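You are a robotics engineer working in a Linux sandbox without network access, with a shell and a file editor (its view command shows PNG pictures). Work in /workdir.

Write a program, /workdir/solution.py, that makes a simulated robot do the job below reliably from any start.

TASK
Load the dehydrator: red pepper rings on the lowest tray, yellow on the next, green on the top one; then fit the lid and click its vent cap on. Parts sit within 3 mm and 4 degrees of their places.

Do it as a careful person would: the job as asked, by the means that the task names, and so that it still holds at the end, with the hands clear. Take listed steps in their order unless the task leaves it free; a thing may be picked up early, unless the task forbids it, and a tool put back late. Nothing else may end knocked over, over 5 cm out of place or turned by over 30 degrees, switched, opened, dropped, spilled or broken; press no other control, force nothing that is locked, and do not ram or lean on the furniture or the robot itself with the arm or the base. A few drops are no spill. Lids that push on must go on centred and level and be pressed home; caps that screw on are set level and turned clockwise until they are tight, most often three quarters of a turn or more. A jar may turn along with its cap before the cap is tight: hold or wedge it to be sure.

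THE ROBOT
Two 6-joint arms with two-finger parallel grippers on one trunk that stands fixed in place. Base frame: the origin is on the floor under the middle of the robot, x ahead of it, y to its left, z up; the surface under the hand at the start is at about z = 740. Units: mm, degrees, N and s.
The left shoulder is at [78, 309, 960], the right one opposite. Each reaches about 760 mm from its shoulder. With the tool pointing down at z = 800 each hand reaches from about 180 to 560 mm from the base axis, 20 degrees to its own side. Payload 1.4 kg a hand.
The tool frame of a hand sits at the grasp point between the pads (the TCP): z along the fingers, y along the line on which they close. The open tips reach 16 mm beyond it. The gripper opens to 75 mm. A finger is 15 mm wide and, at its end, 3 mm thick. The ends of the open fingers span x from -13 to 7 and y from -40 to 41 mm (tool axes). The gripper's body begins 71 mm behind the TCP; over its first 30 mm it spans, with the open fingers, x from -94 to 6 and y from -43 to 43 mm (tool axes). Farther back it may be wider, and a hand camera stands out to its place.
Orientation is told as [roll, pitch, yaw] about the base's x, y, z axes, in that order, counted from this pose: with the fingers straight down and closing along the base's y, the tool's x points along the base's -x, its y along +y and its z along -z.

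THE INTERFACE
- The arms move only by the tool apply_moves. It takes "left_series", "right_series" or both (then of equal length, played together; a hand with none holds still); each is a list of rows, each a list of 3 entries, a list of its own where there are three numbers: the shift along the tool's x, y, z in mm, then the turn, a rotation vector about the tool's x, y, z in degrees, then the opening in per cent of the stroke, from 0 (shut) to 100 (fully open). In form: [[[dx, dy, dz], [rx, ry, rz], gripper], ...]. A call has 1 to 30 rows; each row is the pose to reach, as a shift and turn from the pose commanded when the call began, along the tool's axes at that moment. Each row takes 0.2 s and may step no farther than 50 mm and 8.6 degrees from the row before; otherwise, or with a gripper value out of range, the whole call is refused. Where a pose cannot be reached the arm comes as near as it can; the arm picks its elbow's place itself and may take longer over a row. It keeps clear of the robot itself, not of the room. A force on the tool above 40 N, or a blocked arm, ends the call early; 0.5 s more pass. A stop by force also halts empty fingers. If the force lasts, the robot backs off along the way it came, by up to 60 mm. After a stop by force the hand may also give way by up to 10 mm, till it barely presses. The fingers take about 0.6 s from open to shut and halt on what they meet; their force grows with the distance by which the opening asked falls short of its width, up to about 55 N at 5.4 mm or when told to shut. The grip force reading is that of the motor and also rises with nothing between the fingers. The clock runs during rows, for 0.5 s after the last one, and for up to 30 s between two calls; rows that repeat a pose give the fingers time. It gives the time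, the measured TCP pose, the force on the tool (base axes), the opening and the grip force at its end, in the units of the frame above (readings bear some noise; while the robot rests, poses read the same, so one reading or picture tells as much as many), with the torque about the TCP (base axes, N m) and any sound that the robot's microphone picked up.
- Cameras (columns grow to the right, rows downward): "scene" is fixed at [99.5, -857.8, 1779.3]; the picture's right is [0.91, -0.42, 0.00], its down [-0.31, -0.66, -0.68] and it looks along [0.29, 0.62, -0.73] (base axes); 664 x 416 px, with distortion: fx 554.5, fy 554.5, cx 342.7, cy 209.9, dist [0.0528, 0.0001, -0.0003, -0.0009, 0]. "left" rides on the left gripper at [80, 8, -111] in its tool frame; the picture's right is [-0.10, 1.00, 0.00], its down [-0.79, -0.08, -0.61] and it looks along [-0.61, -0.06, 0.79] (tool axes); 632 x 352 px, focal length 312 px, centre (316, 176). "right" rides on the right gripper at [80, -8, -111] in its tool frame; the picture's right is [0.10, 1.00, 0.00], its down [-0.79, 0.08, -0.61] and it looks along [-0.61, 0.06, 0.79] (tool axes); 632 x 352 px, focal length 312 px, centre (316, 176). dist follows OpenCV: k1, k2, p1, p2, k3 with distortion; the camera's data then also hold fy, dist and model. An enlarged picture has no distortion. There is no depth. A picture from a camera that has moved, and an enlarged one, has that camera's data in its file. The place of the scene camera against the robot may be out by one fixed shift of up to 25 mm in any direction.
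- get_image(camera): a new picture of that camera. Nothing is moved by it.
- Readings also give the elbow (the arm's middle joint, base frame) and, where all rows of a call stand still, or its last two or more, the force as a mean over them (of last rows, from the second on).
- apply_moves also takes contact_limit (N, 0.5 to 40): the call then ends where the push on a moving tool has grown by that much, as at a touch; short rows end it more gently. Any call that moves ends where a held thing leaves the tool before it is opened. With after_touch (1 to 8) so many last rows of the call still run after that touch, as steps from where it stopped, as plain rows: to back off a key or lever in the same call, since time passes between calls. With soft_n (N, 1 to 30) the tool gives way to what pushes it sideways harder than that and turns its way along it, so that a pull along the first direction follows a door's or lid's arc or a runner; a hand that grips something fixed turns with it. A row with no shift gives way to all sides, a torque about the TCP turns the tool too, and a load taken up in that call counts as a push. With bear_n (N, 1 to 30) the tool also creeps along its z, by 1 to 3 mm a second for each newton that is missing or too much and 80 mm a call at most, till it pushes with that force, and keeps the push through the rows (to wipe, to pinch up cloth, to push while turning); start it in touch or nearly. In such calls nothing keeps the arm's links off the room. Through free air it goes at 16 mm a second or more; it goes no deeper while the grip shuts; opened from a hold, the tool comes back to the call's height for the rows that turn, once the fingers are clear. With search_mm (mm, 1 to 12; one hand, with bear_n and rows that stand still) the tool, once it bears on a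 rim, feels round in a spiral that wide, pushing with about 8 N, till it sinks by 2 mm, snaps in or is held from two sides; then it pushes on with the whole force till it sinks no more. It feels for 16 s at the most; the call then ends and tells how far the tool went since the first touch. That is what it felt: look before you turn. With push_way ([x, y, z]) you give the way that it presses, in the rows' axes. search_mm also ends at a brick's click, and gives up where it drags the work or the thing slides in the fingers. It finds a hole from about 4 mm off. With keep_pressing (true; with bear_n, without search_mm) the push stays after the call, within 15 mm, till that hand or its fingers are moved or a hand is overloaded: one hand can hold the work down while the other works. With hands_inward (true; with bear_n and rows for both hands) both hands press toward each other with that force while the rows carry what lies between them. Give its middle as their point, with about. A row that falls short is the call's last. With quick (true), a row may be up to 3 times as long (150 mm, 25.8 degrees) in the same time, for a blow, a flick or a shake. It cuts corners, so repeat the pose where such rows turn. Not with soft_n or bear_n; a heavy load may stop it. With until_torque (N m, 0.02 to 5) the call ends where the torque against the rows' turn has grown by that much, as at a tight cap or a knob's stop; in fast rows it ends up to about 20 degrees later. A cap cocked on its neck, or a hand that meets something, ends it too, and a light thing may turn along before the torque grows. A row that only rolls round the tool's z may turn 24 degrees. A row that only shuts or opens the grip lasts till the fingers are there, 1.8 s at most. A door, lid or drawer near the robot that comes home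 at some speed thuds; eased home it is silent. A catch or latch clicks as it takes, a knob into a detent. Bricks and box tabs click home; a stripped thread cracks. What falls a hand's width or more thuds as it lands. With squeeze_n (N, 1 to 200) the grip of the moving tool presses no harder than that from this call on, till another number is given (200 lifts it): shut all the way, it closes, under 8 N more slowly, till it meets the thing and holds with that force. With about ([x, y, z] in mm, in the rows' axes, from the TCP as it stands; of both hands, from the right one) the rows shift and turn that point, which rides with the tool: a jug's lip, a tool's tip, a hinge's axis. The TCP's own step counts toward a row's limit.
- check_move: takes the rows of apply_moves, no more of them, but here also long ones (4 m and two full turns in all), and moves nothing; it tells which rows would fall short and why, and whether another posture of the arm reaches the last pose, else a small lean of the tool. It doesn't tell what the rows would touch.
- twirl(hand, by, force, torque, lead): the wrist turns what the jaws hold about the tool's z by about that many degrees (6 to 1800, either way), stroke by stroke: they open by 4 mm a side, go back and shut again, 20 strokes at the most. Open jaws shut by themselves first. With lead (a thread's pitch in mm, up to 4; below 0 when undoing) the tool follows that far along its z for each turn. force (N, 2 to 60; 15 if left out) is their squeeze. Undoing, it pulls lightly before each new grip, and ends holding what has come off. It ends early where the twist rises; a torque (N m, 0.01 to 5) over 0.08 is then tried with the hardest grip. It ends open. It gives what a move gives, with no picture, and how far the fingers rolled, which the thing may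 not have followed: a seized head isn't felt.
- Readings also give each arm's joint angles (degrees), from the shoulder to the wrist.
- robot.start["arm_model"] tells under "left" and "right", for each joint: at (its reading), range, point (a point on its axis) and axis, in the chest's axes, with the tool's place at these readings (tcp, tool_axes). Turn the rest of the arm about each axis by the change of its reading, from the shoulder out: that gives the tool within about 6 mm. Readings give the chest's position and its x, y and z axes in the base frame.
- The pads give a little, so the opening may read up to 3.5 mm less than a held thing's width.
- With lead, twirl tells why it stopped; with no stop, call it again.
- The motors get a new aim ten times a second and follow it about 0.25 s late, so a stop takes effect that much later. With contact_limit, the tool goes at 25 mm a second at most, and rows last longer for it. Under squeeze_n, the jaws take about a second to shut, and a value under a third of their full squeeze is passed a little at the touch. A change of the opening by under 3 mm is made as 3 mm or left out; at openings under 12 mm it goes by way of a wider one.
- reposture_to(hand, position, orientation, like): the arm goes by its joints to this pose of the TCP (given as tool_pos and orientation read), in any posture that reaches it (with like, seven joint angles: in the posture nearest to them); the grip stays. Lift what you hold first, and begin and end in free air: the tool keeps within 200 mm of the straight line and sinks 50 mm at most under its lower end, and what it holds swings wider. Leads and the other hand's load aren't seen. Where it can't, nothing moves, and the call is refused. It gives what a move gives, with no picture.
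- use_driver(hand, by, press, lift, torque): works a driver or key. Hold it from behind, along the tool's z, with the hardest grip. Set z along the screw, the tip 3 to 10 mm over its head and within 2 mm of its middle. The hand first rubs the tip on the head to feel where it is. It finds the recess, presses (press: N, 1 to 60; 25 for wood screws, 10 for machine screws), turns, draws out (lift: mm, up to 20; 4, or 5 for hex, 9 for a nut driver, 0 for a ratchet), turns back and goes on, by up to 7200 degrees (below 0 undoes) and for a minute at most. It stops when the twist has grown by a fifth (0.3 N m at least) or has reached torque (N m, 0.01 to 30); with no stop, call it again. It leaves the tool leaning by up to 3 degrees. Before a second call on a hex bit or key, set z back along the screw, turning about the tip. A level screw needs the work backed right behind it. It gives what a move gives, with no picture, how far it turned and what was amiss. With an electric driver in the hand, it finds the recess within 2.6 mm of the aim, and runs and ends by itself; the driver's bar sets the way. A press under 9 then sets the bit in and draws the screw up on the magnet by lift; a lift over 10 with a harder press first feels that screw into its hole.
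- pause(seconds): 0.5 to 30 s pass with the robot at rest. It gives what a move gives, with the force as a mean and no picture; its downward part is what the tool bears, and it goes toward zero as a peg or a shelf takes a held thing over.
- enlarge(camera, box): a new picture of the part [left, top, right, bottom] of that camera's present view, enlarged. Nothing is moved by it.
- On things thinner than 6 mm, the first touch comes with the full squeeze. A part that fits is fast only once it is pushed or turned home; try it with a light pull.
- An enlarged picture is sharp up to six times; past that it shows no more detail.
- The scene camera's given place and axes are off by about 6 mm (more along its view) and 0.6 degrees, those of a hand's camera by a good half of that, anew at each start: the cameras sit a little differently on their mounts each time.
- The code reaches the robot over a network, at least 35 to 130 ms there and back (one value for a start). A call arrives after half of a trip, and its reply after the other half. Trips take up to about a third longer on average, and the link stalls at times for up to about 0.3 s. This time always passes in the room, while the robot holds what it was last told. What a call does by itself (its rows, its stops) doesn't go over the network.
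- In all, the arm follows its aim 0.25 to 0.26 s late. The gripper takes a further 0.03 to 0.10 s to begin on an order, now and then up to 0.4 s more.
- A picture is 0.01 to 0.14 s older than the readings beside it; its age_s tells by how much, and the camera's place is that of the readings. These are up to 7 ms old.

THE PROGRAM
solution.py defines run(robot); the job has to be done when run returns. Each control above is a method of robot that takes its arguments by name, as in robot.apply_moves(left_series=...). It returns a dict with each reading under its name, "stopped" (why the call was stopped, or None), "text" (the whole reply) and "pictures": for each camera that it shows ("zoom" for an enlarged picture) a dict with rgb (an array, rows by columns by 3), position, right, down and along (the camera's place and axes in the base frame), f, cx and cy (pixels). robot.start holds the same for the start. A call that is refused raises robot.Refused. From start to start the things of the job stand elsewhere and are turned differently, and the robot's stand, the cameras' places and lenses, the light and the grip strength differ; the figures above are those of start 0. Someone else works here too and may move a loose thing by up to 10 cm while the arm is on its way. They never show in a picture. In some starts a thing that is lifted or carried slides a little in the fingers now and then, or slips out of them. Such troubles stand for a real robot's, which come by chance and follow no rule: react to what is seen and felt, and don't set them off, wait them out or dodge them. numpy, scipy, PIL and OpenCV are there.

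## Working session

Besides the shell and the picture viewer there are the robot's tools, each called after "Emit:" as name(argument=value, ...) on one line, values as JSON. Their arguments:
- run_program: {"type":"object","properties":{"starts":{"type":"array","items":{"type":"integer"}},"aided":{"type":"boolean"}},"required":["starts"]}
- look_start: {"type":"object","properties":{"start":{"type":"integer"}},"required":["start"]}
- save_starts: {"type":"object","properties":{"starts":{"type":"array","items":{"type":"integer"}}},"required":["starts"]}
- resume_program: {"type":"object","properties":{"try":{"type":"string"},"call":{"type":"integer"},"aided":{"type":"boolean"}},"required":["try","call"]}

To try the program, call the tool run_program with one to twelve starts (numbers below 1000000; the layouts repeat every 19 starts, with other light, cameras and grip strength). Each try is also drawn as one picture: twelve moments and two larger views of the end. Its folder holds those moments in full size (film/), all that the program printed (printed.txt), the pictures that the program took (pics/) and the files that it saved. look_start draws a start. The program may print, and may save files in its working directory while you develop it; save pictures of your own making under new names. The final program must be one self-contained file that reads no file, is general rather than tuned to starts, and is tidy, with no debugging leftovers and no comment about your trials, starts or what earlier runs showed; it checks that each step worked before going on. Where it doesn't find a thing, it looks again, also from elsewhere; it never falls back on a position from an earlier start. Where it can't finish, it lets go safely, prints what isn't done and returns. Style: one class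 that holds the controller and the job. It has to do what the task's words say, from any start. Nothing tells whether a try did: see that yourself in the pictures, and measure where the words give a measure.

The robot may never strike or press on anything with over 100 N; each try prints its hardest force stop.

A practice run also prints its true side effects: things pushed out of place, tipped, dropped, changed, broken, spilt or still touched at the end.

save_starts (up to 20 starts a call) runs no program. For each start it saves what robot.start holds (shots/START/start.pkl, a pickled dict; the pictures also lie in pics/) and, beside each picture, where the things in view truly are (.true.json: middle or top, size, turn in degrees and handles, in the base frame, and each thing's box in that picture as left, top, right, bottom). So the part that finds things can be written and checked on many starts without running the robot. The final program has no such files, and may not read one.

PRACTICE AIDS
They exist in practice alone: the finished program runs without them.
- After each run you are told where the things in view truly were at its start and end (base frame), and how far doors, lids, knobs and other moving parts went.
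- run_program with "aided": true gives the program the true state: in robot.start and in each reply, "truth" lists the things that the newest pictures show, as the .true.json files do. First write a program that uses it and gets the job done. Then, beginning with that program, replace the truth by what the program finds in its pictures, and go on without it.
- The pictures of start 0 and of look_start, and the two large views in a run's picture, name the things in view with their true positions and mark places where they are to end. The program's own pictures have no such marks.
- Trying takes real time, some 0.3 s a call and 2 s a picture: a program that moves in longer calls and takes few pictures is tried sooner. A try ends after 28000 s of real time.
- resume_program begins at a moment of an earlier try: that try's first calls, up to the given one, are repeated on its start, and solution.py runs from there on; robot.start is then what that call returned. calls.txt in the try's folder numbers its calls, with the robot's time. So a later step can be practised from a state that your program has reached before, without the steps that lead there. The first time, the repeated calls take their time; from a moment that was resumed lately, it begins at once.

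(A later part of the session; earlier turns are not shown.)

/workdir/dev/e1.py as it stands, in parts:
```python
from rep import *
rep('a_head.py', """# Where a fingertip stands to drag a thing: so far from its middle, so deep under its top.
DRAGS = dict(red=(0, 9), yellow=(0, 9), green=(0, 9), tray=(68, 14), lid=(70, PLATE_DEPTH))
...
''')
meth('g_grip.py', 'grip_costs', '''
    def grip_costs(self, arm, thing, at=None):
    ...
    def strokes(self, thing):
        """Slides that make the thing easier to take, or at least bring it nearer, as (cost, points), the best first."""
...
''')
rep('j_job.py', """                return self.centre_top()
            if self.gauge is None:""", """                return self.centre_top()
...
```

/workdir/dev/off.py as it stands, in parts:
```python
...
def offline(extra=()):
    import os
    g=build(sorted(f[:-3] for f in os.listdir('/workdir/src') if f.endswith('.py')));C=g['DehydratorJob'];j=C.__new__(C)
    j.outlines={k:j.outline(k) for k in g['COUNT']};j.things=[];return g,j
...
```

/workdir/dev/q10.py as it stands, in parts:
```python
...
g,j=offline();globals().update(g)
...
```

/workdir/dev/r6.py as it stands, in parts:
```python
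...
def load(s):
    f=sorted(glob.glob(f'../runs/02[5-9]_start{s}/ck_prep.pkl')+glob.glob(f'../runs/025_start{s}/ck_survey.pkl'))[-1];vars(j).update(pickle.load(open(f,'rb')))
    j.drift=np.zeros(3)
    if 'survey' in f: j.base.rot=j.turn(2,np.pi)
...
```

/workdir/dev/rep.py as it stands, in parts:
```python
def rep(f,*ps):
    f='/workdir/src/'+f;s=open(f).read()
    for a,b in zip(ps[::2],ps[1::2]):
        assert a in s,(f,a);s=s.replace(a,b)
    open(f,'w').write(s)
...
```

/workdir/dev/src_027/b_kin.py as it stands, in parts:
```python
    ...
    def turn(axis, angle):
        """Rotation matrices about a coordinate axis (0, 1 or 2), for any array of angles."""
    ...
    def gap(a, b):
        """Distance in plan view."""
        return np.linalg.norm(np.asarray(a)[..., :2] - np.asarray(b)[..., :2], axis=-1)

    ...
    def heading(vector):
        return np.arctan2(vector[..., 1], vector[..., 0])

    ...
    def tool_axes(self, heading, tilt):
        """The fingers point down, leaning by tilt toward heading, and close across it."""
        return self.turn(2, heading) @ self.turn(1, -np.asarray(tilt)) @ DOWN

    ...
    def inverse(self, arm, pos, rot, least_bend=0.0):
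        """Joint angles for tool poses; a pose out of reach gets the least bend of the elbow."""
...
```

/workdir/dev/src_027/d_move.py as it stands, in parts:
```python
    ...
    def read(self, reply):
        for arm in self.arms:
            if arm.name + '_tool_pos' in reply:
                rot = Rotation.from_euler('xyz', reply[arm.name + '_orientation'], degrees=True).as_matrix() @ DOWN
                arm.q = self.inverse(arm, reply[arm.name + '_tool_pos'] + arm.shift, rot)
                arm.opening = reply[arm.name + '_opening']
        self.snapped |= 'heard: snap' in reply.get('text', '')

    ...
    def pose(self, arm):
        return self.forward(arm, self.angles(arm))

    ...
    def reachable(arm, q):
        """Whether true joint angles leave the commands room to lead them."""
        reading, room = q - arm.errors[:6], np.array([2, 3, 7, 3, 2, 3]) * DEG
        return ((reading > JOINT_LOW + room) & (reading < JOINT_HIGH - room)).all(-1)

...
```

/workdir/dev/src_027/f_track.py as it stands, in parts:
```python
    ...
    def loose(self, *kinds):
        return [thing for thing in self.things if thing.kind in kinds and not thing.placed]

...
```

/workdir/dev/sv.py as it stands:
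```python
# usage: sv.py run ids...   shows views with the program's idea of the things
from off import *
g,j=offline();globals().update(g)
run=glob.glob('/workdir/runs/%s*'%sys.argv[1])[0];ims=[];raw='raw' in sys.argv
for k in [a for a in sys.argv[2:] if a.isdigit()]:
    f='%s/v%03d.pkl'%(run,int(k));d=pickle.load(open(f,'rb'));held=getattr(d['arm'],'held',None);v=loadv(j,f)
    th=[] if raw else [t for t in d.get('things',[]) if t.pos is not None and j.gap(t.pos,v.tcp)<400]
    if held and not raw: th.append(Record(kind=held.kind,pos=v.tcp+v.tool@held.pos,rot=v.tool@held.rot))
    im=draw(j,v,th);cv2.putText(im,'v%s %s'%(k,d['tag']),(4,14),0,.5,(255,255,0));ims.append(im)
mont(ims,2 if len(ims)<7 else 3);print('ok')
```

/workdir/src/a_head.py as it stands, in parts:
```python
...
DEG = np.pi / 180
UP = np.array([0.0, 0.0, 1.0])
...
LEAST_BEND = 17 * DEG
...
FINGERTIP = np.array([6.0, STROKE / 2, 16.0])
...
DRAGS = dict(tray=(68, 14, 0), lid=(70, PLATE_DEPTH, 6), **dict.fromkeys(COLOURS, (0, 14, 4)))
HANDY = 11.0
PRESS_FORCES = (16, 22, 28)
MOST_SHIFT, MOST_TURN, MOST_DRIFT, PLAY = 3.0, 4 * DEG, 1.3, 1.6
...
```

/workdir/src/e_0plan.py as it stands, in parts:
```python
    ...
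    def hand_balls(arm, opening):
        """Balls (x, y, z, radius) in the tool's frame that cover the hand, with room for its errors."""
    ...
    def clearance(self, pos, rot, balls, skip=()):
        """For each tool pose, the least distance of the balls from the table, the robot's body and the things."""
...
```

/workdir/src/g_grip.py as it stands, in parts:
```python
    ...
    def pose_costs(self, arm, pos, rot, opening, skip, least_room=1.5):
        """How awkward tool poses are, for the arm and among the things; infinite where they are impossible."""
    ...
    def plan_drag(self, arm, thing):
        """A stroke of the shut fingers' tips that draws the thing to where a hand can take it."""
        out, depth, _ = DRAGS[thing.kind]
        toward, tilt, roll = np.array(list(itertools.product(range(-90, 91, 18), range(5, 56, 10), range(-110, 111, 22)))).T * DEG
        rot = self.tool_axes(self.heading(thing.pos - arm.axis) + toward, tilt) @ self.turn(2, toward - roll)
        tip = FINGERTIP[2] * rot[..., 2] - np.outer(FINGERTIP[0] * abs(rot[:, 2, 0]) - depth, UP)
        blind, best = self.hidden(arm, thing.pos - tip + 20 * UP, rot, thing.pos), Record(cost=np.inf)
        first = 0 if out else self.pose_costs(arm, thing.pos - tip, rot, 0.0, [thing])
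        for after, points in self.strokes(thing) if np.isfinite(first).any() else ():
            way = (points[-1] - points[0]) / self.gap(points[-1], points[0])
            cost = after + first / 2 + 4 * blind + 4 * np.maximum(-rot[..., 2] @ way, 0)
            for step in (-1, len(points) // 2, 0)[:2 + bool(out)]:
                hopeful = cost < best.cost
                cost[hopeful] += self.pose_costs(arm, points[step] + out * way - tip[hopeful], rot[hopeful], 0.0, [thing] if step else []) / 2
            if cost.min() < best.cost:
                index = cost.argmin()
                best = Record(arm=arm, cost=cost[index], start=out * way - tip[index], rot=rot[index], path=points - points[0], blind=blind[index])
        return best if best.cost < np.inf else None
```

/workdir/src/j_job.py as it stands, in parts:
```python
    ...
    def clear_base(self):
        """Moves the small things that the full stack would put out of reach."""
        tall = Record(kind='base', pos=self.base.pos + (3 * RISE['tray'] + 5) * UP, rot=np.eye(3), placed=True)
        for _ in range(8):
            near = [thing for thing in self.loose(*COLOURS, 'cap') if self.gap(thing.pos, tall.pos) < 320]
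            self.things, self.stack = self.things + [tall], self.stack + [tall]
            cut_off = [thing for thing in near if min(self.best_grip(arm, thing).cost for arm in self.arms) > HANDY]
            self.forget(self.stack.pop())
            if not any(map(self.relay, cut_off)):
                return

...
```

```bash
cd /workdir/dev; cat > r14.py <<'E'
src=open('r6.py').read().split("for s in [int")[0];exec(src)
load(0);t=min(j.loose('yellow'),key=lambda t:j.gap(t.pos,(670,173)));arm=j.left
print(t.pos,j.card_foot,j.base.pos)
print([(round(c,1),(p[-1]-p[0])[:2].round()) for c,p in j.strokes(t)])
toward, tilt, roll = np.array(list(itertools.product(range(-90, 91, 18), range(5, 56, 10), range(-110, 111, 22)))).T * DEG
rot = j.tool_axes(j.heading(t.pos - arm.axis) + toward, tilt) @ j.turn(2, toward - roll)
tip = FINGERTIP[2] * rot[..., 2] - np.outer(FINGERTIP[0] * abs(rot[:, 2, 0]) - 14, UP)
c=j.pose_costs(arm,t.pos-tip,rot,0.,[t]);q=j.inverse(arm,t.pos-tip,rot)
ok=j.reachable(arm,q)&(q[:,2]>LEAST_BEND)
room=j.clearance(t.pos-tip+4*UP,rot,j.hand_balls(arm,0.),[t])
for k in np.flatnonzero(ok&(room>-12)): print(toward[k]/DEG,tilt[k]/DEG,roll[k]/DEG,'cost %.1f room %.1f bend %.0f'%(c[k],room[k],q[k,2]/DEG))
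E
python3 r14.py
```

```text
[670.68 173.13 756.27] 732.2082719083542 [501.21 174.14 801.98]
[(np.float64(7.0), array([-21., 118.])), (np.float64(7.1), array([14., 79.])), (np.float64(7.2), array([25., 43.])), (np.float64(7.6), array([-14.,  79.])), (np.float64(7.8), array([ 9., 49.])), (np.float64(7.9), array([ 21., 118.])), (np.float64(10.0), array([-57., 106.])), (np.float64(10.2), array([-60., 109.])), (np.float64(22.6), array([-33.,  73.])), (np.float64(23.0), array([-30.,  66.])), (np.float64(23.4), array([-22.,  44.])), (np.float64(23.7), array([-20.,  37.])), (np.float64(24.2), array([-21.,  42.])), (np.float64(24.2), array([-17.,  21.])), (np.float64(inf), array([-9., 49.])), (np.float64(inf), array([-15.,  -0.])), (np.float64(inf), array([-15.,  -1.])), (np.float64(inf), array([-16.,  -2.])), (np.float64(inf), array([-16., -15.])), (np.float64(inf), array([-17., -22.])), (np.float64(inf), array([-22., -43.])), (np.float64(inf), array([-20., -37.])), (np.float64(inf), array([-22., -44.])), (np.float64(inf), array([ 25., -43.]))]
-54.0 35.0 -110.0 cost inf room -2.9 bend 27
-54.0 45.0 -110.0 cost inf room -11.8 bend 42
-54.0 45.0 -88.0 cost inf room -6.3 bend 33
-54.0 55.0 -44.0 cost inf room -7.4 bend 20
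-36.0 25.0 -110.0 cost inf room -2.0 bend 29
-36.0 35.0 -88.0 cost inf room -11.7 bend 42
-36.0 35.0 -66.0 cost inf room -4.2 bend 31
-36.0 45.0 -44.0 cost inf room -6.0 bend 44
-36.0 45.0 44.0 cost 7.5 room 4.2 bend 30
-36.0 45.0 66.0 cost inf room -4.8 bend 36
-36.0 55.0 66.0 cost inf room -5.6 bend 47
-18.0 25.0 -110.0 cost inf room -5.8 bend 40
-18.0 25.0 -88.0 cost inf room -2.5 bend 28
-18.0 25.0 88.0 cost inf room -3.1 bend 20
-18.0 25.0 110.0 cost inf room -9.5 bend 35
-18.0 35.0 -66.0 cost inf room -10.4 bend 45
-18.0 35.0 -44.0 cost inf room -2.7 bend 38
-18.0 35.0 -22.0 cost inf room -8.6 bend 31
-18.0 35.0 0.0 cost inf room -8.2 bend 27
-18.0 35.0 22.0 cost inf room -1.0 bend 27
-18.0 35.0 44.0 cost inf room -2.0 bend 32
-18.0 45.0 44.0 cost inf room -9.9 bend 53
0.0 25.0 -88.0 cost inf room -4.3 bend 30
0.0 25.0 88.0 cost inf room -4.3 bend 30
0.0 25.0 110.0 cost inf room -11.0 bend 41
0.0 35.0 -44.0 cost inf room -9.2 bend 41
0.0 35.0 -22.0 cost inf room -3.9 bend 36
0.0 35.0 0.0 cost inf room -9.1 bend 34
0.0 35.0 22.0 cost inf room -7.3 bend 36
0.0 35.0 44.0 cost inf room -8.6 bend 41
18.0 25.0 -88.0 cost inf room -9.9 bend 20
18.0 25.0 88.0 cost inf room -2.5 bend 28
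18.0 25.0 110.0 cost inf room -5.5 bend 40
18.0 35.0 -22.0 cost inf room -7.8 bend 27
18.0 35.0 0.0 cost inf room -5.4 bend 27
18.0 35.0 22.0 cost inf room -9.3 bend 31
18.0 35.0 44.0 cost inf room -6.3 bend 38
18.0 35.0 66.0 cost inf room -10.4 bend 45
36.0 25.0 110.0 cost inf room -3.1 bend 29
36.0 35.0 66.0 cost inf room -4.9 bend 31
36.0 35.0 88.0 cost inf room -11.7 bend 42
36.0 45.0 -22.0 cost inf room -12.0 bend 28
```

```bash
cd /workdir/dev; cat > e2.py <<'E'
from rep import *
rep('g_grip.py', "range(5, 56, 10), range(-110, 111, 22)", "range(5, 56, 5), range(-110, 111, 22)",
"self.pose_costs(arm, thing.pos - tip, rot, 0.0, [thing])", "self.pose_costs(arm, thing.pos - tip, rot, 0.0, [thing], -4.0)",
"""                cost[hopeful] += self.pose_costs(arm, points[step] + out * way - tip[hopeful], rot[hopeful], 0.0, [thing] if step else []) / 2
""", """                at = points[step] + out * way - tip[hopeful]
                cost[hopeful] += self.pose_costs(arm, at, rot[hopeful], 0.0, [thing] if step else [], -4.0) / 2
""")
rep('j_job.py', "for arm in self.arms) > HANDY]", "for arm in self.arms) > EASY]")
rep('a_head.py', "HANDY = 11.0\n", "# The costs up to which a grip is easy, and up to which taking a thing and placing it is handy.\nEASY, HANDY = 6.5, 11.0\n")
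E
python3 e2.py;  export OMP_NUM_THREADS=1; python3 r6.py 0 3 5 6 7 8 & python3 r6.py 9 10 11 12 13 15; wait;  (python3 r13.py 8 03 > o1.txt & python3 r13.py 10 03 > o2.txt; wait); cat o1.txt o2.txt; cd ../runs;  for s in 7 8; do echo "=== $s"; grep -E '^[<>C]|!!|FAIL|END|force' 027_start$s/log.txt | grep -vE '^>(in_place|check_rings|guide|inspect|take|set_down|seat|rehearse|check_part|measure_drift)|^<check|^CHECK' | cut -c1-170 | head -50; done
```

```text
9 [474.02 200.9 ] |  relay:l(653,-199) R4/b32/t30 6s
0 [501.21 174.14] relay:g(672,67) L14/b25/t50  DRAG:y(670,173) L15/b23/t20/r107 ->(-20,118)  |  relay:l(740,-217) R10/b21/t50 9s
10 [460.67 211.89] relay:g(643,76) L9/b35/t40  |  relay:l(656,-112) R5/b34/t35 7s
3 [480.   312.94] |  relay:l(650,-18) R7/b40/t45 6s
11 [452.66 224.63] |  relay:l(732,-125) R11/b27/t55 7s
5 [475.88 227.62] relay:g(648,136) L9/b32/t40  |  relay:l(652,-101) R4/b38/t35 7s
12 [460.04 261.51] |  relay:l(684,-79) R9/b34/t50 6s
6 [519.09 360.59] DRAG:g(679,344) L20/b26/t20/r-107 ->(-13,-78)  relay:g(665,265) L9/b22/t30  |  relay:t(421,846) L7/b37/t45  relay:t(636,631) L8/b30/t45  relay:l(704,12) L14/b23/t55 7s
13 [419.76 276.56] |  relay:t(625,651) L8/b30/t45  !!!g(671,418) inf  relay:l(684,-141) R6/b31/t40 8s
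7 [513.5  266.55] |  relay:l(617,-74) R4/b32/t30 6s
15 [420.27 329.57] |  relay:t(582,679) L6/b30/t40  relay:l(635,-24) R6/b38/t40 7s
8 [507.54 285.85] |  relay:t(662,666) L14/b23/t55  relay:g(693,151) L10/b30/t45  relay:l(701,-90) R9/b32/t50 7s
start 8 trays 0
136 L1     L2     L3     dL1    dL1    dL1    bL2    dL1    dL1    dL1    L3     L1     L1     
175 L1     L0     L1     L2     L7     dL2    dL3    dL2    L3     L2     L1     L0     L1     
215 L0     L1     L1     L2     L4     L9        -   L8     L3     L2     L1     L0     L0     
start 8 trays 3
136 L2     L3     L5     dL1    dL0    X      X      X      dL0    dL1    L4     L3     L2     
175 L1     L0     L1     L3     L8     dL2    X      dL2    L7     L2     L1     L0     L1     
215 L0     L1     L1     L2     L4     L9        -   L8     L3     L2     L1     L0     L0     
start 10 trays 0
136 L1     L1     L2     R6     dL1    dL1    dL1    dL1    dL0    L2     L2     L2     L1     
175 L1     L0     L1     L2     L2     L5     L5     L2     L1     L0     L0     L0     L1     
215 R1     R1     R1     L2     L3     L8     L6     L4     L1     L1     L0     L0     L0     
start 10 trays 3
136 L2     L4     R5     R6     dL2    bL2    X      dL0    dL0    L3     L3     L3     L3     
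175 L1     L0     L1     L2     R6     dL2    dL1    L5     L2     L0     L0     L0     L1     
215 L1     R1     R1     L2     L3     L8     L6     L4     L1     L1     L0     L0     L0     
=== 7
>survey 40
>clear_base 74
>add_part 74 tray
<drift base [0. 0.] [0. 0.]
   refit v39 base [513.5 267.6 801.9] yaw -178.5 lean 0.0 d [ 3.1 -5.  -0. ] m 0.15 s 0.73 FAIL | true [526. 321. 802.] -90.0 0
<rehearse FAILED
   refit v40 base [513.5 267.6 801.9] yaw -178.5 lean 0.0 d [5.1 4.  0.2] m 0.16 s 0.88 FAIL | true [526. 321. 802.] -90.0 0
<drift base [0. 0.] [0. 0.]
<drift tray [0.31 0.32] [0. 1.]
>add_rings 130 red
>add_part 267 tray
<drift tray [0.13 1.07] [0. 2.]
>add_rings 298 yellow
<in_place FAILED
>add_part 459 tray
<drift tray [-0.54  2.07] [-1.  3.]
>nudge 489 left 
<drift tray [0.43 1.03] [0. 1.]
>add_rings 504 green
>relay 606 green [536.2 375.7 871.5] yaw 35.5 lean 1.7
<relay FAILED
>relay 617 green [536.5 363.7 871.6] yaw -6.0 lean 2.9
<relay FAILED
   refit v306 green [536.3 363.7 871.8] yaw -6.3 lean 2.9 d [ 5.9  2.2 -0.9] m 0.35 s 1.00 FAIL | true [565. 361. 869.] -180.0 0
<take FAILED
>relay 642 green [536.1 362.1 872. ] yaw -5.4 lean 2.9
<relay FAILED
>relay 644 green [ 541.5 -260.   755. ] yaw -40.4 lean 0.6
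>add_part 702 lid
>relay 704 lid [617.8 -73.6 774. ] yaw 0.0 lean 0.6
<drift lid [ 1.76 -0.58] None
>nudge 757 left 
<drift lid [-0.18  0.84] None
>add_part 773 cap
>click_on 793 left cap [532.7 327.4 919.2] yaw 0.5 lean 0.0
   refit v376 lid [532.4 327.6 913.2] yaw 40.4 lean 0.0 d [ 1.1 -0.1  0.1] m 0.45 s 0.36 FAIL 
<guide FAILED
<click_on FAILED
>set_aside 800 left
>click_on 825 left cap [532.6 326.4 919.1] yaw 0.5 lean 0.0
  !! TEXT 837 apply_moves ["left joints allow a turn about the tool's z of: [110.0, -120.0]", 'heard: snap']
<drift cap [-1.86  0.63] None
>nudge 846 left 
<drift cap [-0.66  0.97] None
END 865 1562.4 112.530943983
=== 8
>survey 40
>clear_base 74
>add_part 74 tray
<drift base [0. 0.] [0. 0.]
<drift tray [-0.69 -1.07] [-1. -1.]
>add_rings 109 red
>relay 210 red [ 515.8 -169.1  765.8] yaw -6.0 lean 2.1
>add_part 269 tray
<drift tray [-0.02 -1.91] [0. 0.]
>nudge 304 left 
<drift tray [0.15 0.4 ] [0. 1.]
>add_rings 318 yellow
>relay 426 yellow [ 440.8 -290.8  755.7] yaw 25.7 lean 0.5
>add_part 490 tray
>relay 492 tray [662.4 667.1 776.5] yaw 0.0 lean 0.4
   refit v226 tray [662.3 668.8 776.5] yaw -0.3 lean 0.5 d [-2.8 -2.7 -1. ] m 0.24 s 0.85 FAIL | true [666. 665. 774.] -171.0 0
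<take FAILED
>relay 499 tray [662.3 668.8 776.5] yaw -0.3 lean 0.5
   refit v229 tray [662.8 667.7 776.2] yaw -0.4 lean 0.5 d [ 4.8 -3.7  0.2] m 0.16 s 0.89 FAIL | true [666. 665. 774.] -171.0 0
<take FAILED
>relay 506 tray [662.8 667.7 776.2] yaw -0.4 lean 0.5
   refit v231 tray [660.8 666.2 773.4] yaw -0.0 lean 0.5 d [-3.8 -3.  -0. ] m 0.21 s 0.75 FAIL | true [666. 665. 774.] -171.0 0
<take FAILED
>relay 511 tray [660.8 666.2 773.4] yaw -0.0 lean 0.5
   refit v235 tray [658.2 662.1 797.2] yaw -0.4 lean 2.9 d [-2.1  0.3 -0.1] m 0.10 s 0.72 FAIL | true [661. 658. 795.] -170.0 2
   refit v235 tray [655.6 660.6 793.2] yaw -0.4 lean 9.1 d [-1.9 -0.  -0.2] m 0.13 s 0.78 FAIL | true [661. 658. 795.] -170.0 2
>set_aside 522 left
   refit v236 tray [391.7 567.9 804.4] yaw 9.0 lean 1.9 d [0.9 2.9 0.1] m 0.12 s 0.76 FAIL | true [394. 564. 804.] -159.0 1
   refit v236 tray [388.3 565.1 803.3] yaw 9.0 lean 0.2 d [-0.6 -1.   0.1] m 0.21 s 0.70 FAIL | true [394. 564. 804.] -159.0 1
<take FAILED
<drift tray [-1.32  2.03] [-2.  2.]
>nudge 556 left 
<drift tray [-0.31 -1.28] [-1.  0.]
>nudge 570 left 
<drift tray [-0.27  0.84] [0. 1.]
>add_rings 587 green
   refit v263 green [476.8 328.5 911.6] yaw 88.2 lean 23.8 d [0.7 0.1 1.2] m 0.37 s 0.74 FAIL | true [471. 329. 911.] -4.0 2
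>relay 689 green [693.6 151.5 755.2] yaw -4.0 lean 0.2
<in_place FAILED
   refit v338 tray [503.7 284.3 883.4] yaw -41.8 lean 0.0 d [0.7 2.9 0. ] m 0.89 s 0.15 FAIL | true [508. 287. 883.] 158.0 0
<guide FAILED
>set_aside 754 left
   refit v340 green [509.8 249.9 870.7] yaw 6.1 lean 17.2 d [ 3.4 -3.4 -0. ] m 0.38 s 1.00 FAIL | true [468. 249. 869.] -2.0 0
>relay 771 green [512.4 318.4 866.4] yaw -2.8 lean 2.3
<inspect FAILED
   refit v355 green [540.4 247.2 904.5] yaw 91.2 lean 7.0 d [-0.2  0.6 -0.7] m 0.34 s 0.81 FAIL | true [544. 245. 909.] -91.0 1
>add_part 818 lid
>relay 820 lid [702.  -90.7 775.8] yaw -0.0 lean 0.3
<drift lid [-1.82  1.34] None
>nudge 867 left 
```

```bash
cd /workdir/dev; grep -n -B12 -A3 "relay 606" ../runs/027_start7/log.txt | cut -c1-180; python3 sv.py 027_start8 226 229 234 235 338 340; cp m1.png m2.png; python3 sv.py 027_start7 294 297 306 376
```

```text
516-   refit v285 green [494.1 288.3 868.3] yaw 91.0 lean 0.2 d [ 0.1 -0.  -0. ] m 0.81 s 1.00  | true [487. 283. 869.] 90.0 0
517-   refit v285 green [569.5 367.  870.7] yaw 0.8 lean 0.5 d [-2.3 -0.3 -0. ] m 0.63 s 0.81  | true [565. 361. 869.] -180.0 0
518->in_place 597 green [493.4 365.7 868.3] yaw -1.5 lean 0.5 green [493.6 365.9 868.3] yaw -179.5 lean 0.0
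519-   refit v286 tray [533.2 325.8 882.9] yaw -29.4 lean 0.3 d [ 0.1 -2.   0.5] m 0.93 s 0.40  | true [526. 322. 883.] -30.0 0
520-   refit v287 green [493.7 363.9 868.8] yaw -1.5 lean 0.0 d [0.2 0.3 0. ] m 0.57 s 1.00  | true [486. 360. 869.] 88.0 0
521->in_place 600 green [494.2 286.3 868.8] yaw 91.0 lean 0.2 green [494.4 286.1 868.8] yaw -179.5 lean 0.0
522-   refit v288 tray [532.6 327.2 882.4] yaw -29.1 lean 0.2 d [-0.6  1.3 -0.5] m 0.91 s 0.48  | true [526. 322. 883.] -30.0 0
523-   refit v289 green [493.7 287.4 868.3] yaw 90.6 lean 0.0 d [ 0.  -0.2  0. ] m 0.59 s 1.00  | true [487. 283. 869.] 90.0 0
524->in_place 603 green [569.1 366.4 870.7] yaw 0.8 lean 0.5 green [571.  365.9 868.3] yaw -179.5 lean 0.0
525-   refit v290 tray [532.5 326.  882.6] yaw -29.3 lean 0.3 d [-0.1 -1.2  0.2] m 0.82 s 0.36  | true [526. 322. 883.] -30.0 0
526-   refit v291 green [571.3 365.2 868.5] yaw -0.3 lean 0.0 d [2.4 0.  0. ] m 0.55 s 1.00  | true [565. 361. 869.] -180.0 0
527-<check_rings empty 1
528:>relay 606 green [536.2 375.7 871.5] yaw 35.5 lean 1.7
529-<relay FAILED
530->check_rings 606 green
531-   refit v292 tray [533.  328.1 882.5] yaw -28.9 lean 0.1 d [ 0.5  2.1 -0.1] m 0.91 s 0.45  | true [526. 322. 883.] -30.0 0
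ok
ok
```

View /workdir/dev/m2.png

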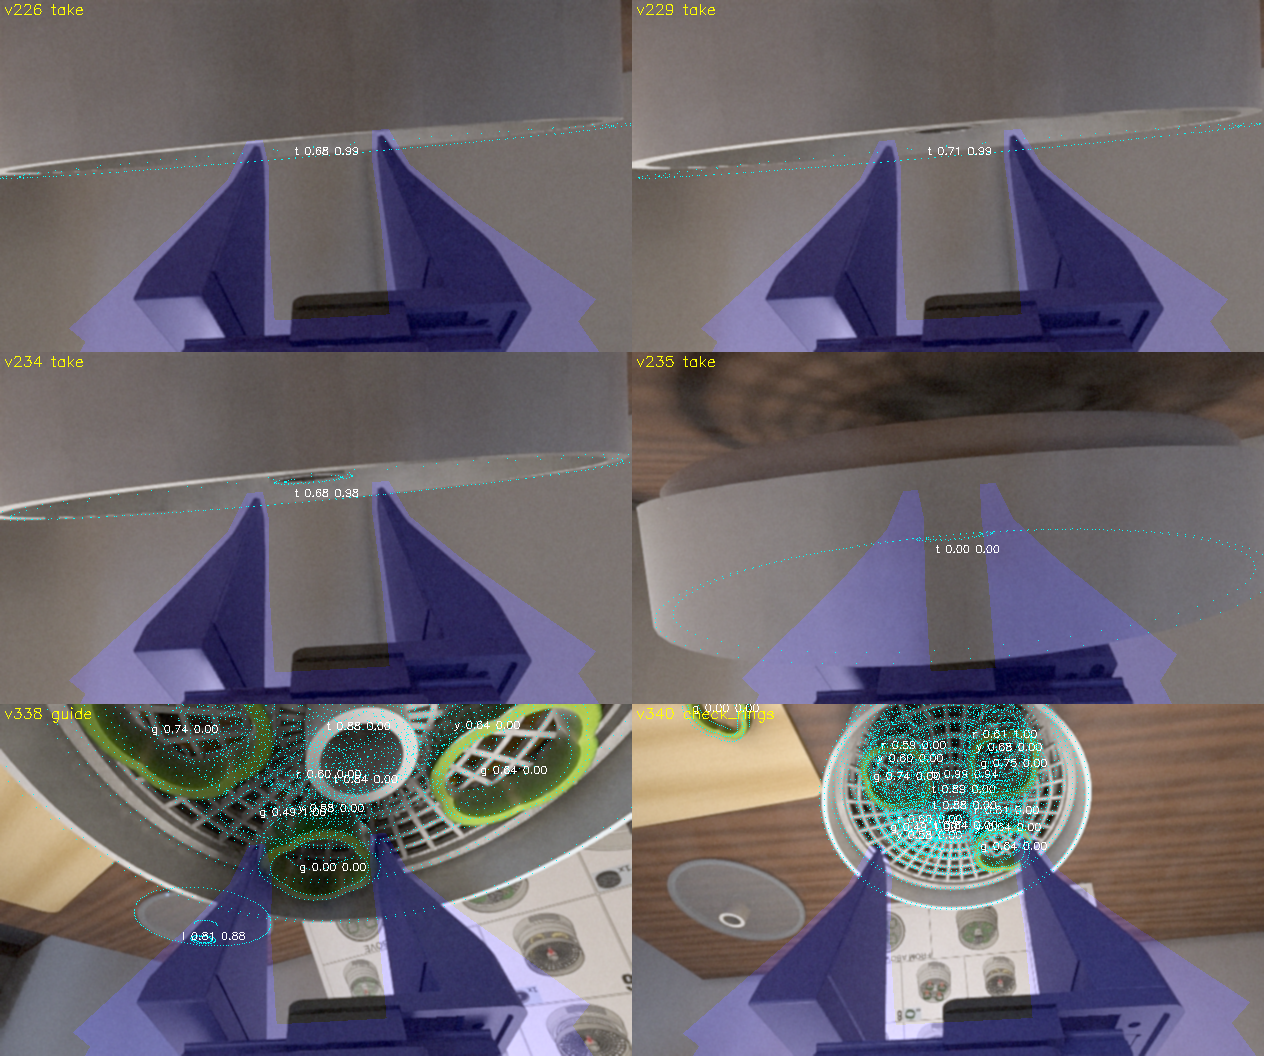

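View /workdir/dev/m1.png

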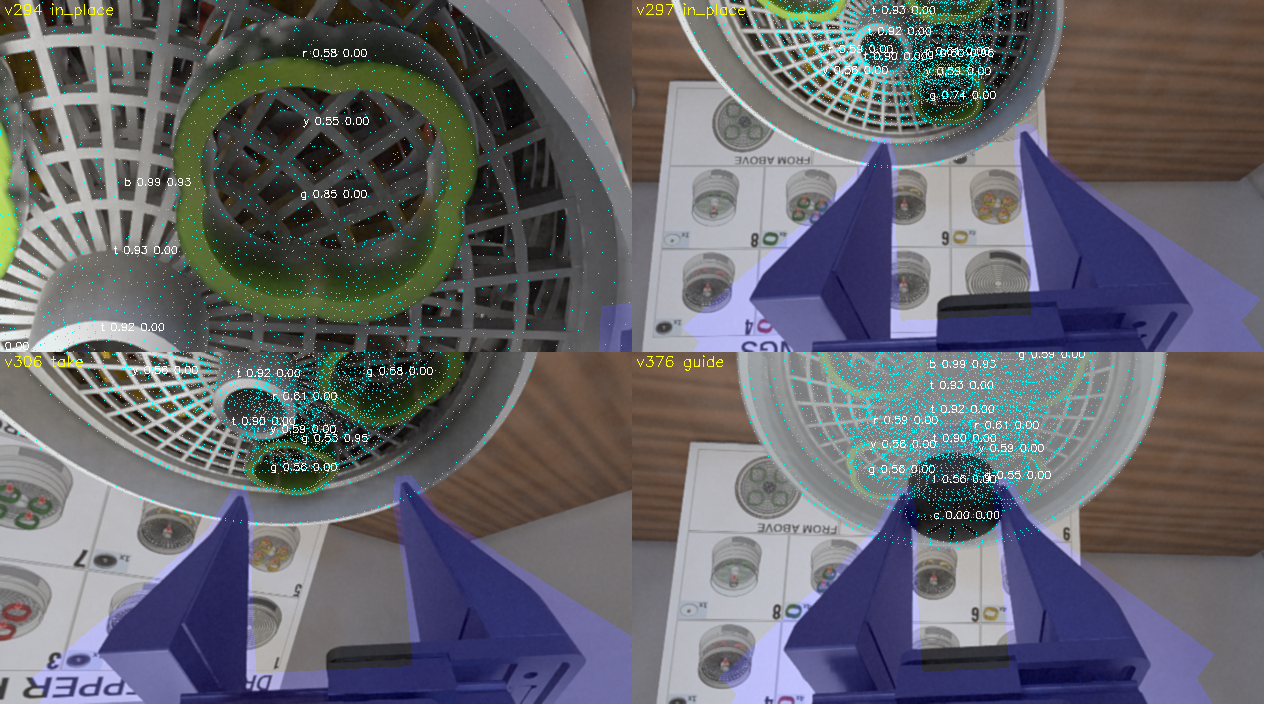

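```bash
cd /workdir; cat dev/q27.py; python3 dev/q27.py 027_start8 | cut -c1-150 | tail -40; sed -n '/^>add_part 818/,$p' runs/027_start8/log.txt | cut -c1-170
```

```text
import pickle,glob,sys
last={}
for f in sorted(glob.glob('/workdir/runs/%s*/v*.pkl'%sys.argv[1])):
    d=pickle.load(open(f,'rb'))
    for t in d['truth'] or []:
        if ('tray' in t['name'] or 'base' in t['name'] or 'lid' in t['name']) and (t['centre'][2]>800 or 'base' in t['name']) and not d['arm'].held:
            k=(t['name'],round(t['centre'][2]/13.5));c=(tuple(t['centre']),t['yaw'])
            if last.get(k)!=c: print(f[-8:-4],d['tag'],t['name'],c);last[k]=c
v001  dehydrator base ((511.0, 286.0, 771.0), -91.0)
v045 check_part drying tray ((510.0, 285.0, 812.0), -32.0)
v061 check_rings drying tray ((510.0, 287.0, 812.0), -32.0)
v118 check_rings drying tray ((511.0, 285.0, 812.0), -32.0)
v136 check_part drying tray ((511.0, 286.0, 839.0), -41.0)
v142 measure_drift drying tray ((511.0, 286.0, 812.0), -32.0)
v142 measure_drift drying tray ((511.0, 287.0, 839.0), -41.0)
v245 check_part drying tray ((511.0, 287.0, 812.0), -32.0)
v245 check_part drying tray ((510.0, 288.0, 839.0), -41.0)
v245 check_part drying tray ((509.0, 288.0, 866.0), 158.0)
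v251 measure_drift drying tray ((510.0, 287.0, 839.0), -41.0)
v251 measure_drift drying tray ((510.0, 286.0, 866.0), 158.0)
v257 measure_drift drying tray ((511.0, 287.0, 866.0), 158.0)
v329 check_rings drying tray ((510.0, 287.0, 812.0), -32.0)
v329 check_rings drying tray ((509.0, 287.0, 839.0), -41.0)
v329 check_rings drying tray ((508.0, 287.0, 866.0), 158.0)
v385 check_part drying tray ((509.0, 288.0, 839.0), -42.0)
v385 check_part drying tray ((508.0, 288.0, 866.0), 158.0)
>add_part 818 lid
>check_part 818 lid
   refit v371 tray [504.3 287.2 883. ] yaw -41.9 lean 0.0 d [ 0.3  0.4 -0.1] m 0.88 s 0.39  | true [508. 287. 883.] 158.0 0
>relay 820 lid [702.  -90.7 775.8] yaw -0.0 lean 0.3
>inspect 820 right lid [702.  -90.7 775.8] yaw -0.0 lean 0.3
>take 823 right lid [701.5 -92.9 775.3] yaw -0.0 lean 0.5 cost 8.8 tilt 50
   refit v373 lid [702.3 -90.1 775.9] yaw -0.0 lean 0.3 d [0.8 2.7 0.6] m 0.88 s 0.72  
   refit v374 lid [702.4 -88.9 775.9] yaw -0.0 lean 0.4 d [ 0.1  1.3 -0. ] m 0.74 s 0.83  
   settle 1 moves [ 1.1 -0.1 -0.7] [0.3 0.1 0.3]
   grip 830 0 -> 33.8 29.8
   refit v375 lid [698.1 -93.8 795.1] yaw 0.0 lean 3.3 d [ 4.9 -1.9  0.2] m 0.56 s 0.75  
   refit v375 lid [694.  -92.3 795.5] yaw 0.0 lean 3.3 d [ 0.2 -0.7 -0. ] m 0.63 s 0.72  
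>set_down 832 right lid [425.    0.  788.5] yaw -39.4 lean 0.0
   refit v376 lid [421.5  -1.9 819.8] yaw 20.3 lean 0.1 d [-0.2 -0.2  0.1] m 0.56 s 0.72  
   refit v376 lid [421.6  -2.  819.8] yaw 20.3 lean 0.1 d [-1.5 -1.5  0.3] m 0.58 s 0.72  
   grip 837 45.8 -> 46.0 0.1
>inspect 838 left lid [427.    2.  789.5] yaw 20.7 lean 0.5
>rehearse 841 cost 0.3 tilt 10
   refit v378 tray [504.1 285.8 883.1] yaw -42.1 lean 0.1 d [-0.2 -1.4  0.1] m 0.91 s 0.33  | true [508. 287. 883.] 158.0 0
   refit v379 tray [504.1 288.3 882.7] yaw -42.0 lean 0.1 d [ 0.   2.5 -0.4] m 0.89 s 0.33  | true [508. 287. 883.] 158.0 0
>take 846 left lid [427.8  -3.3 787.6] yaw 0.0 lean 1.2 cost 0.3 tilt 10
   refit v380 lid [428.1  -2.4 789. ] yaw -0.0 lean 0.8 d [0.4 0.9 1.5] m 0.87 s 0.75  
   refit v381 lid [426.5  -5.2 789.3] yaw -0.0 lean 0.7 d [-1.6 -2.8  0.3] m 0.82 s 0.74  
   settle 1 moves [0.5 0.4 0. ] [-0.2 -0.1  0.1]
   grip 853 0 -> 34.6 27.9
   refit v382 lid [423.6  -3.2 821.9] yaw -0.0 lean 0.9 d [ 0.1 -0.1  0.3] m 0.70 s 0.62  
   refit v383 lid [502.9 288.3 952.4] yaw 38.6 lean 0.3 d [0.  0.5 0.4] m 0.59 s 0.62  
>seat 857 left lid [504.1 288.3 913.7] yaw 38.5 lean 0.0
   settle 0 moves [-0.3  0.1 -1.2] [0.  0.3 0. ]
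   refit v384 lid [505.5 288.1 913.9] yaw 38.4 lean 0.0 d [-0.   0.1  0.1] m 0.77 s 0.61  
   grip 861 46.6 -> 46.4 0.1
>check_part 862 lid
   refit v385 lid [504.7 286.5 913.5] yaw 38.4 lean 1.0 d [-0.8 -1.6 -0.4] m 0.70 s 0.85  
>measure_drift 864
   refit v386 lid [504.7 288.8 913.1] yaw 38.4 lean 0.7 d [ 0.   2.4 -0.7] m 0.69 s 0.81  
<drift lid [-1.82  1.34] None
>nudge 867 left 
   refit v387 lid [505.8 288.1 915. ] yaw 38.4 lean 0.4 d [1.1 1.6 1.2] m 0.87 s 0.75  
   refit v388 lid [504.7 288.6 913.4] yaw 38.4 lean 0.1 d [-1.2  0.5 -1.5] m 0.83 s 0.74  
   refit v389 lid [505.3 288.6 913.6] yaw 38.4 lean 0.1 d [0.7 0.  0.2] m 0.78 s 0.73  
   settle 1 moves [-0.1  0.1  0.1] [-0.5  0.1 -0.8]
   refit v390 lid [505.3 288.8 913.3] yaw 38.4 lean 0.2 d [-0.   0.1 -0.3] m 0.78 s 0.74  
   settle 0 moves [-0.1 -0.   0.4] [-0.5  0.1 -0.8]
   grip 876 0 -> 35.0 6.5
   grip 877 56.0 -> 55.9 0.0
>measure_drift 878
   refit v391 lid [506.1 288.4 913.4] yaw 38.4 lean 0.7 d [ 0.9 -0.4  0.1] m 0.63 s 0.81  
<drift lid [-0.42  0.87] None
CHECKPOINT 5_add_part call 881 time 1615.1
>add_part 881 cap
>check_part 881 cap
   refit v392 lid [505.8 285.1 914.2] yaw 38.4 lean 1.1 d [ 0.5 -3.7  0.9] m 0.64 s 0.83  
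>inspect 883 left cap [333.5 267.8 755.4] yaw 36.5 lean 1.3
>rehearse 885 cost 1.8 tilt 10
   refit v394 lid [506.8 285.7 912.8] yaw 38.4 lean 0.1 d [ 1.   0.6 -1.4] m 0.81 s 0.75  
   refit v395 lid [506.9 286.7 913. ] yaw 38.4 lean 0.4 d [0.1 1.  0.2] m 0.69 s 0.75  
>take 890 left cap [334.1 267.  757.8] yaw 36.4 lean 0.4 cost 1.8 tilt 10
   refit v396 cap [334.3 264.3 758.3] yaw 36.4 lean 1.0 d [ 0.2 -2.7  0.5] m 0.96 s 1.00  
   refit v397 cap [334.9 266.5 757.8] yaw 37.0 lean 1.1 d [ 0.6  2.2 -0.5] m 0.91 s 1.00  
   settle 0 moves [-0.9  0.8 -1. ] [ 0.1  0.3 -0.1]
   grip 896 0 -> 42.2 21.7
   refit v398 cap [334.8 265.3 795.6] yaw 36.3 lean 0.4 d [ 0.3 -1.9 -0.8] m 0.86 s 0.86  
   refit v399 cap [506.8 287.5 957.8] yaw 88.7 lean 0.5 d [-0.2  0.1  0.2] m 0.86 s 0.86  
>click_on 900 left cap [506.9 286.7 919. ] yaw 88.5 lean 0.0
>guide 900 left cap [506.9 286.7 919. ] yaw 88.5 lean 0.0 
   refit v400 lid [506.8 285.5 913. ] yaw 38.4 lean 0.0 d [-0.1 -1.2 -0. ] m 0.74 s 0.50  
   refit v401 cap [506.3 287.6 958.3] yaw 88.6 lean 0.4 d [-0.5  0.1  0.5] m 0.94 s 0.82  
   refit v402 lid [507.2 286.3 913.1] yaw 38.4 lean 0.0 d [0.4 0.8 0.1] m 0.81 s 0.39  
   refit v403 cap [507.6 285.1 945.2] yaw 88.5 lean 0.2 d [ 0. -0. -0.] m 0.96 s 0.82  
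   refit v404 lid [507.1 285.7 913. ] yaw 38.4 lean 0.0 d [-0.1 -0.6 -0.1] m 0.63 s 0.38  
   refit v405 cap [507.5 285.8 935.5] yaw 88.3 lean 0.5 d [-0.1  0.   0.1] m 0.95 s 0.82  
   settle 0 moves [0.4 0.1 0.5] [ 0.  -0.5 -0.2]
   refit v406 cap [506.3 286.3 922.7] yaw 88.4 lean 0.3 d [ 0.1 -0.  -0.1] m 0.95 s 0.82  
  !! TEXT 912 apply_moves ["left joints allow a turn about the tool's z of: [100.0, -140.0]", 'heard: snap']
   grip 914 54.2 -> 54.0 0.1
>check_part 915 cap
   refit v408 cap [505.8 286.2 920.3] yaw 88.3 lean 0.2 d [-0.3  0.1  0.1] m 0.99 s 1.00  
>measure_drift 918
   refit v409 cap [505.6 287.8 920.2] yaw 88.7 lean 0.1 d [-0.2  1.6  1.2] m 0.96 s 1.00  
<drift cap [-0.97  0.31] None
CHECKPOINT 6_add_part call 921 time 1680.4
END 923 1686.4 140.083470253
```

```bash
cd /workdir; sed -n '/^>relay 689/,/^>relay 771/p' runs/027_start8/log.txt | cut -c1-170 | head -64
```

```text
>relay 689 green [693.6 151.5 755.2] yaw -4.0 lean 0.2
>inspect 689 left green [693.6 151.5 755.2] yaw -4.0 lean 0.2
>take 691 left green [693.7 154.1 755.5] yaw -4.9 lean 0.1 cost 9.4 tilt 45
   refit v310 green [693.  149.1 757. ] yaw -5.4 lean 0.3 d [-0.7 -4.9  1.5] m 0.71 s 1.00  | true [696. 152. 756.] 85.0 0
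   refit v311 green [693.4 152.1 756.9] yaw -5.2 lean 1.1 d [ 0.4  3.  -0.1] m 0.60 s 1.00  | true [696. 152. 756.] 85.0 0
   settle 0 moves [ 0.5 -0.9 -0.4] [-0.2 -0.1  0. ]
   grip 697 0 -> 52.1 4.6
   refit v312 green [693.5 150.4 793.6] yaw -5.4 lean 1.4 d [ 0.4 -1.7  0.3] m 0.68 s 0.76  | true [696. 153. 793.] 85.0 0
>set_down 699 left green [425.  75. 766.] yaw -31.7 lean 0.0
   refit v313 green [427.   74.1 805.7] yaw -31.2 lean 0.0 d [ 0.1  0.  -0.1] m 0.68 s 0.76  | true [428.  77. 805.] 59.0 1
   grip 704 64.1 -> 64.2 0.2
>inspect 705 left green [425.8  75.  766.9] yaw -31.5 lean 0.3
>take 707 left green [424.5  76.3 764.3] yaw -31.1 lean 1.2 cost 4.2 tilt 5
   refit v315 green [423.   77.6 766.5] yaw -30.2 lean 0.6 d [-1.5  1.3  2.2] m 0.77 s 1.00  | true [427.  80. 766.] 59.0 0
   refit v316 green [422.7  78.1 767.3] yaw -30.3 lean 0.8 d [-0.3  0.5  0.7] m 0.69 s 1.00  | true [427.  80. 766.] 59.0 0
   settle 0 moves [ 0.4 -0.3 -0. ] [-0.1  0.   0. ]
   grip 713 0 -> 49.4 10.3
   refit v317 green [424.6  77.  808. ] yaw -30.0 lean 1.2 d [ 1.3 -0.8 -1. ] m 0.70 s 0.73  | true [429.  79. 808.] 59.0 0
   refit v318 green [545.2 246.7 913.9] yaw 89.3 lean 0.9 d [-0.2 -0.7  1.5] m 0.49 s 0.72  | true [549. 246. 914.] 177.0 2
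   refit v318 green [545.3 246.8 913.8] yaw 89.3 lean 0.8 d [-0.2 -1.5  3. ] m 0.50 s 0.72  | true [549. 246. 914.] 177.0 2
>guide 718 left green [544.7 245.8 868.9] yaw 88.5 lean 0.0 
   refit v319 tray [506.7 287.8 882.6] yaw -41.4 lean 0.2 d [-0.   1.6 -0.4] m 0.88 s 0.29  | true [511. 287. 883.] 158.0 0
   refit v320 green [545.3 246.7 913.7] yaw 89.1 lean 0.6 d [ 0.  -0.1 -0.1] m 0.51 s 0.74  | true [549. 246. 914.] 177.0 2
   refit v320 green [545.3 246.7 913.5] yaw 89.1 lean 0.5 d [-0.  -0.9  1.3] m 0.53 s 0.74  | true [549. 246. 914.] 177.0 2
   refit v321 tray [507.  287.1 882.7] yaw -41.8 lean 0.2 d [ 0.3 -0.6  0.1] m 0.88 s 0.22  | true [511. 287. 883.] 158.0 0
   refit v322 green [545.8 247.2 883.1] yaw 88.1 lean 0.4 d [-0.1 -0.1  0.5] m 0.52 s 0.74  | true [550. 248. 883.] 177.0 2
   refit v322 green [545.8 247.2 883.1] yaw 88.3 lean 0.4 d [-0.1 -1.   2. ] m 0.47 s 0.74  | true [550. 248. 883.] 177.0 2
   refit v323 tray [507.2 287.4 882.4] yaw -42.0 lean 0.1 d [ 0.3  0.3 -0.3] m 0.89 s 0.21  | true [511. 287. 883.] 158.0 0
   refit v324 green [546.9 246.7 876.4] yaw 89.0 lean 0.6 d [-0.   0.1 -0.2] m 0.57 s 0.74  | true [551. 247. 877.] 177.0 2
   refit v324 green [546.9 246.7 876.4] yaw 89.0 lean 0.6 d [-0.1 -0.8  1.4] m 0.57 s 0.74  | true [551. 247. 877.] 177.0 2
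   refit v325 tray [507.  286.5 882.9] yaw -41.9 lean 0.1 d [-0.3 -0.9  0.5] m 0.86 s 0.21  | true [511. 287. 883.] 158.0 0
   refit v326 green [545.7 246.  872.8] yaw 89.0 lean 1.0 d [-0.  -0.2  0.4] m 0.54 s 0.74  | true [550. 247. 872.] 177.0 2
   refit v326 green [545.7 246.  872.7] yaw 89.0 lean 1.0 d [-0.1 -1.   2. ] m 0.56 s 0.74  | true [550. 247. 872.] 177.0 2
   settle 1 moves [ 0.6 -0.   1.2] [-0.9 -0.7 -0.1]
   refit v327 tray [507.1 286.7 883. ] yaw -41.9 lean 0.1 d [0.1 0.2 0.1] m 0.85 s 0.21  | true [511. 287. 883.] 158.0 0
   refit v328 green [545.6 246.2 872.8] yaw 88.2 lean 0.8 d [ 0.   0.1 -0.2] m 0.52 s 0.74  | true [550. 247. 872.] 176.0 2
   refit v328 green [545.6 246.2 872.7] yaw 88.2 lean 0.9 d [-0.1 -0.7  1.3] m 0.53 s 0.74  | true [550. 247. 872.] 176.0 2
   settle 0 moves [ 0.5 -0.1  0.9] [-0.6 -0.7 -0.3]
   grip 733 61.4 -> 61.2 0.0
>check_rings 734 green
   refit v329 tray [504.1 287.6 882.9] yaw -41.8 lean 0.0 d [-3.   0.9 -0.1] m 0.86 s 0.41  | true [508. 287. 883.] 158.0 0
   refit v329 green [466.2 326.1 868.7] yaw 87.7 lean 0.8 d [ 0.4 -0.3 -0. ] m 0.75 s 1.00  | true [470. 326. 869.] -3.0 0
   refit v329 green [464.8 248.9 868.8] yaw 87.5 lean 0.4 d [ 0.8 -0.4 -0. ] m 0.74 s 1.00  | true [468. 249. 869.] -2.0 0
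   refit v329 green [544.3 325.2 868.8] yaw 91.0 lean 0.1 d [ 0.2  0.1 -0. ] m 0.64 s 0.71  | true [549. 325. 869.] 88.0 0
   refit v329 green [541.8 247.5 872.6] yaw 84.8 lean 0.9 d [-0.8  0.4 -0. ] m 0.59 s 0.83  | true [549. 247. 869.] 176.0 0
>in_place 737 green [541.8 247.5 872.6] yaw 84.8 lean 0.9 green [542.1 247.2 868.8] yaw 178.5 lean 0.0
   refit v330 tray [506.3 286.8 886.1] yaw -42.7 lean 0.6 d [ 2.2 -0.8  3.2] m 0.84 s 0.23  | true [508. 287. 883.] 158.0 0
   refit v331 green [546.6 246.2 872. ] yaw 85.5 lean 0.0 d [ 2.6 -0.5  0. ] m 0.55 s 1.00  | true [549. 247. 869.] 176.0 0
<in_place FAILED
<check_rings empty 1
>take 740 left green [546.6 246.2 872. ] yaw 85.5 lean 0.0 cost 9.2 tilt 20
   refit v332 green [544.5 245.5 870. ] yaw 85.7 lean 1.3 d [-2.1 -0.7 -2. ] m 0.73 s 1.00  | true [549. 247. 869.] 176.0 0
   refit v333 green [544.8 246.7 869.8] yaw 85.6 lean 0.5 d [ 0.3  1.3 -0.2] m 0.65 s 1.00  | true [549. 247. 869.] 176.0 0
   settle 0 moves [0.9 0.6 1. ] [-0.  -0.3  0.4]
   grip 746 0 -> 53.2 8.6
   refit v334 green [546.8 247.5 909.6] yaw 85.2 lean 0.1 d [ 1.6  0.7 -0.1] m 0.72 s 0.82  | true [551. 249. 910.] 176.0 1
   refit v335 green [545.1 244.8 912.4] yaw 88.4 lean 0.6 d [ 1.4 -0.8 -1.2] m 0.68 s 0.82  | true [548. 249. 913.] 179.0 0
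>guide 750 left green [544.3 246.4 872. ] yaw 88.5 lean 0.0 
   refit v336 tray [503.7 284.3 883.4] yaw -42.0 lean 0.2 d [-2.6 -2.4 -2.7] m 0.94 s 0.17  | true [508. 287. 883.] 158.0 0
   refit v337 green [543.9 245.4 913.4] yaw 88.5 lean 0.3 d [-1.2  0.6  1. ] m 0.64 s 0.74  | true [548. 249. 913.] 179.0 0
   refit v338 tray [503.7 284.3 883.4] yaw -41.8 lean 0.0 d [0.7 2.9 0. ] m 0.89 s 0.15 FAIL | true [508. 287. 883.] 158.0 0
<guide FAILED
>set_aside 754 left
>set_down 754 left green [425.  75. 766.] yaw -31.7 lean 0.0
```

```bash
cd /workdir/dev; cat > r15.py <<'E'
from off import *
g,j=offline();globals().update(g)
for run in sys.argv[1:]:
  for R in sorted(glob.glob(f'/workdir/runs/{run}*')):
    prev=None
    for f in sorted(glob.glob(R+'/v*.pkl')):
        d=pickle.load(open(f,'rb'))
        if not d['truth'] or len(d['stack'])<2: continue
        tr=[t for t in d['truth'] if 'tray' in t['name'] and t['centre'][2]>800 and j.gap(t['centre'],d['stack'][-1].pos)<30]
        c=np.array(max(tr,key=lambda t:t['centre'][2])['centre']) if tr else None
        if prev and prev[0]['tag']=='guide' and d['tag']=='check_rings' and c is not None and prev[1] is not None:
            p=prev[0];a=p['arm'];pos,rot=j.pose(a);j.things=p['things'];j.stack=p['stack'];j.base=j.stack[0];j.board=None;j.card_foot=900
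            rooms=[j.clearance(pos[None],rot[None],j.hand_balls(a,a.opening+k))[0] for k in (0,12)]
            mv=(c-prev[1])[:2]
            print(R[-10:],f[-8:-4],'place',(pos-j.stack[-1].pos)[:2].round(),'head %4.0f tilt %3.0f'%(j.heading(-rot[:,0])/DEG,np.arcsin(rot[2,0]*-1)/DEG),'room %.1f %.1f'%tuple(rooms),'open',a.opening,'moved',mv,'<<<' if abs(mv).max()>1 else '')
        prev=d,c
E
python3 r15.py 027 025_start1 025_start2 > o1.txt; wc -l o1.txt; grep -v 'moved \[0. 0.\]' o1.txt; echo; grep 'moved \[0. 0.\]' o1.txt | awk 'NR%3==0' | cut -c12-100
```

```text
0 o1.txt
Traceback (most recent call last):
  File "/workdir/dev/r15.py", line 13, in <module>
    rooms=[j.clearance(pos[None],rot[None],j.hand_balls(a,a.opening+k))[0] for k in (0,12)]
           ~~~~~~~~~~~^^^^^^^^^^^^^^^^^^^^^^^^^^^^^^^^^^^^^^^^^^^^^^^^^
  File "core", line 726, in clearance
AttributeError: 'DehydratorJob' object has no attribute 'left'. Did you mean: 'refit'?
```

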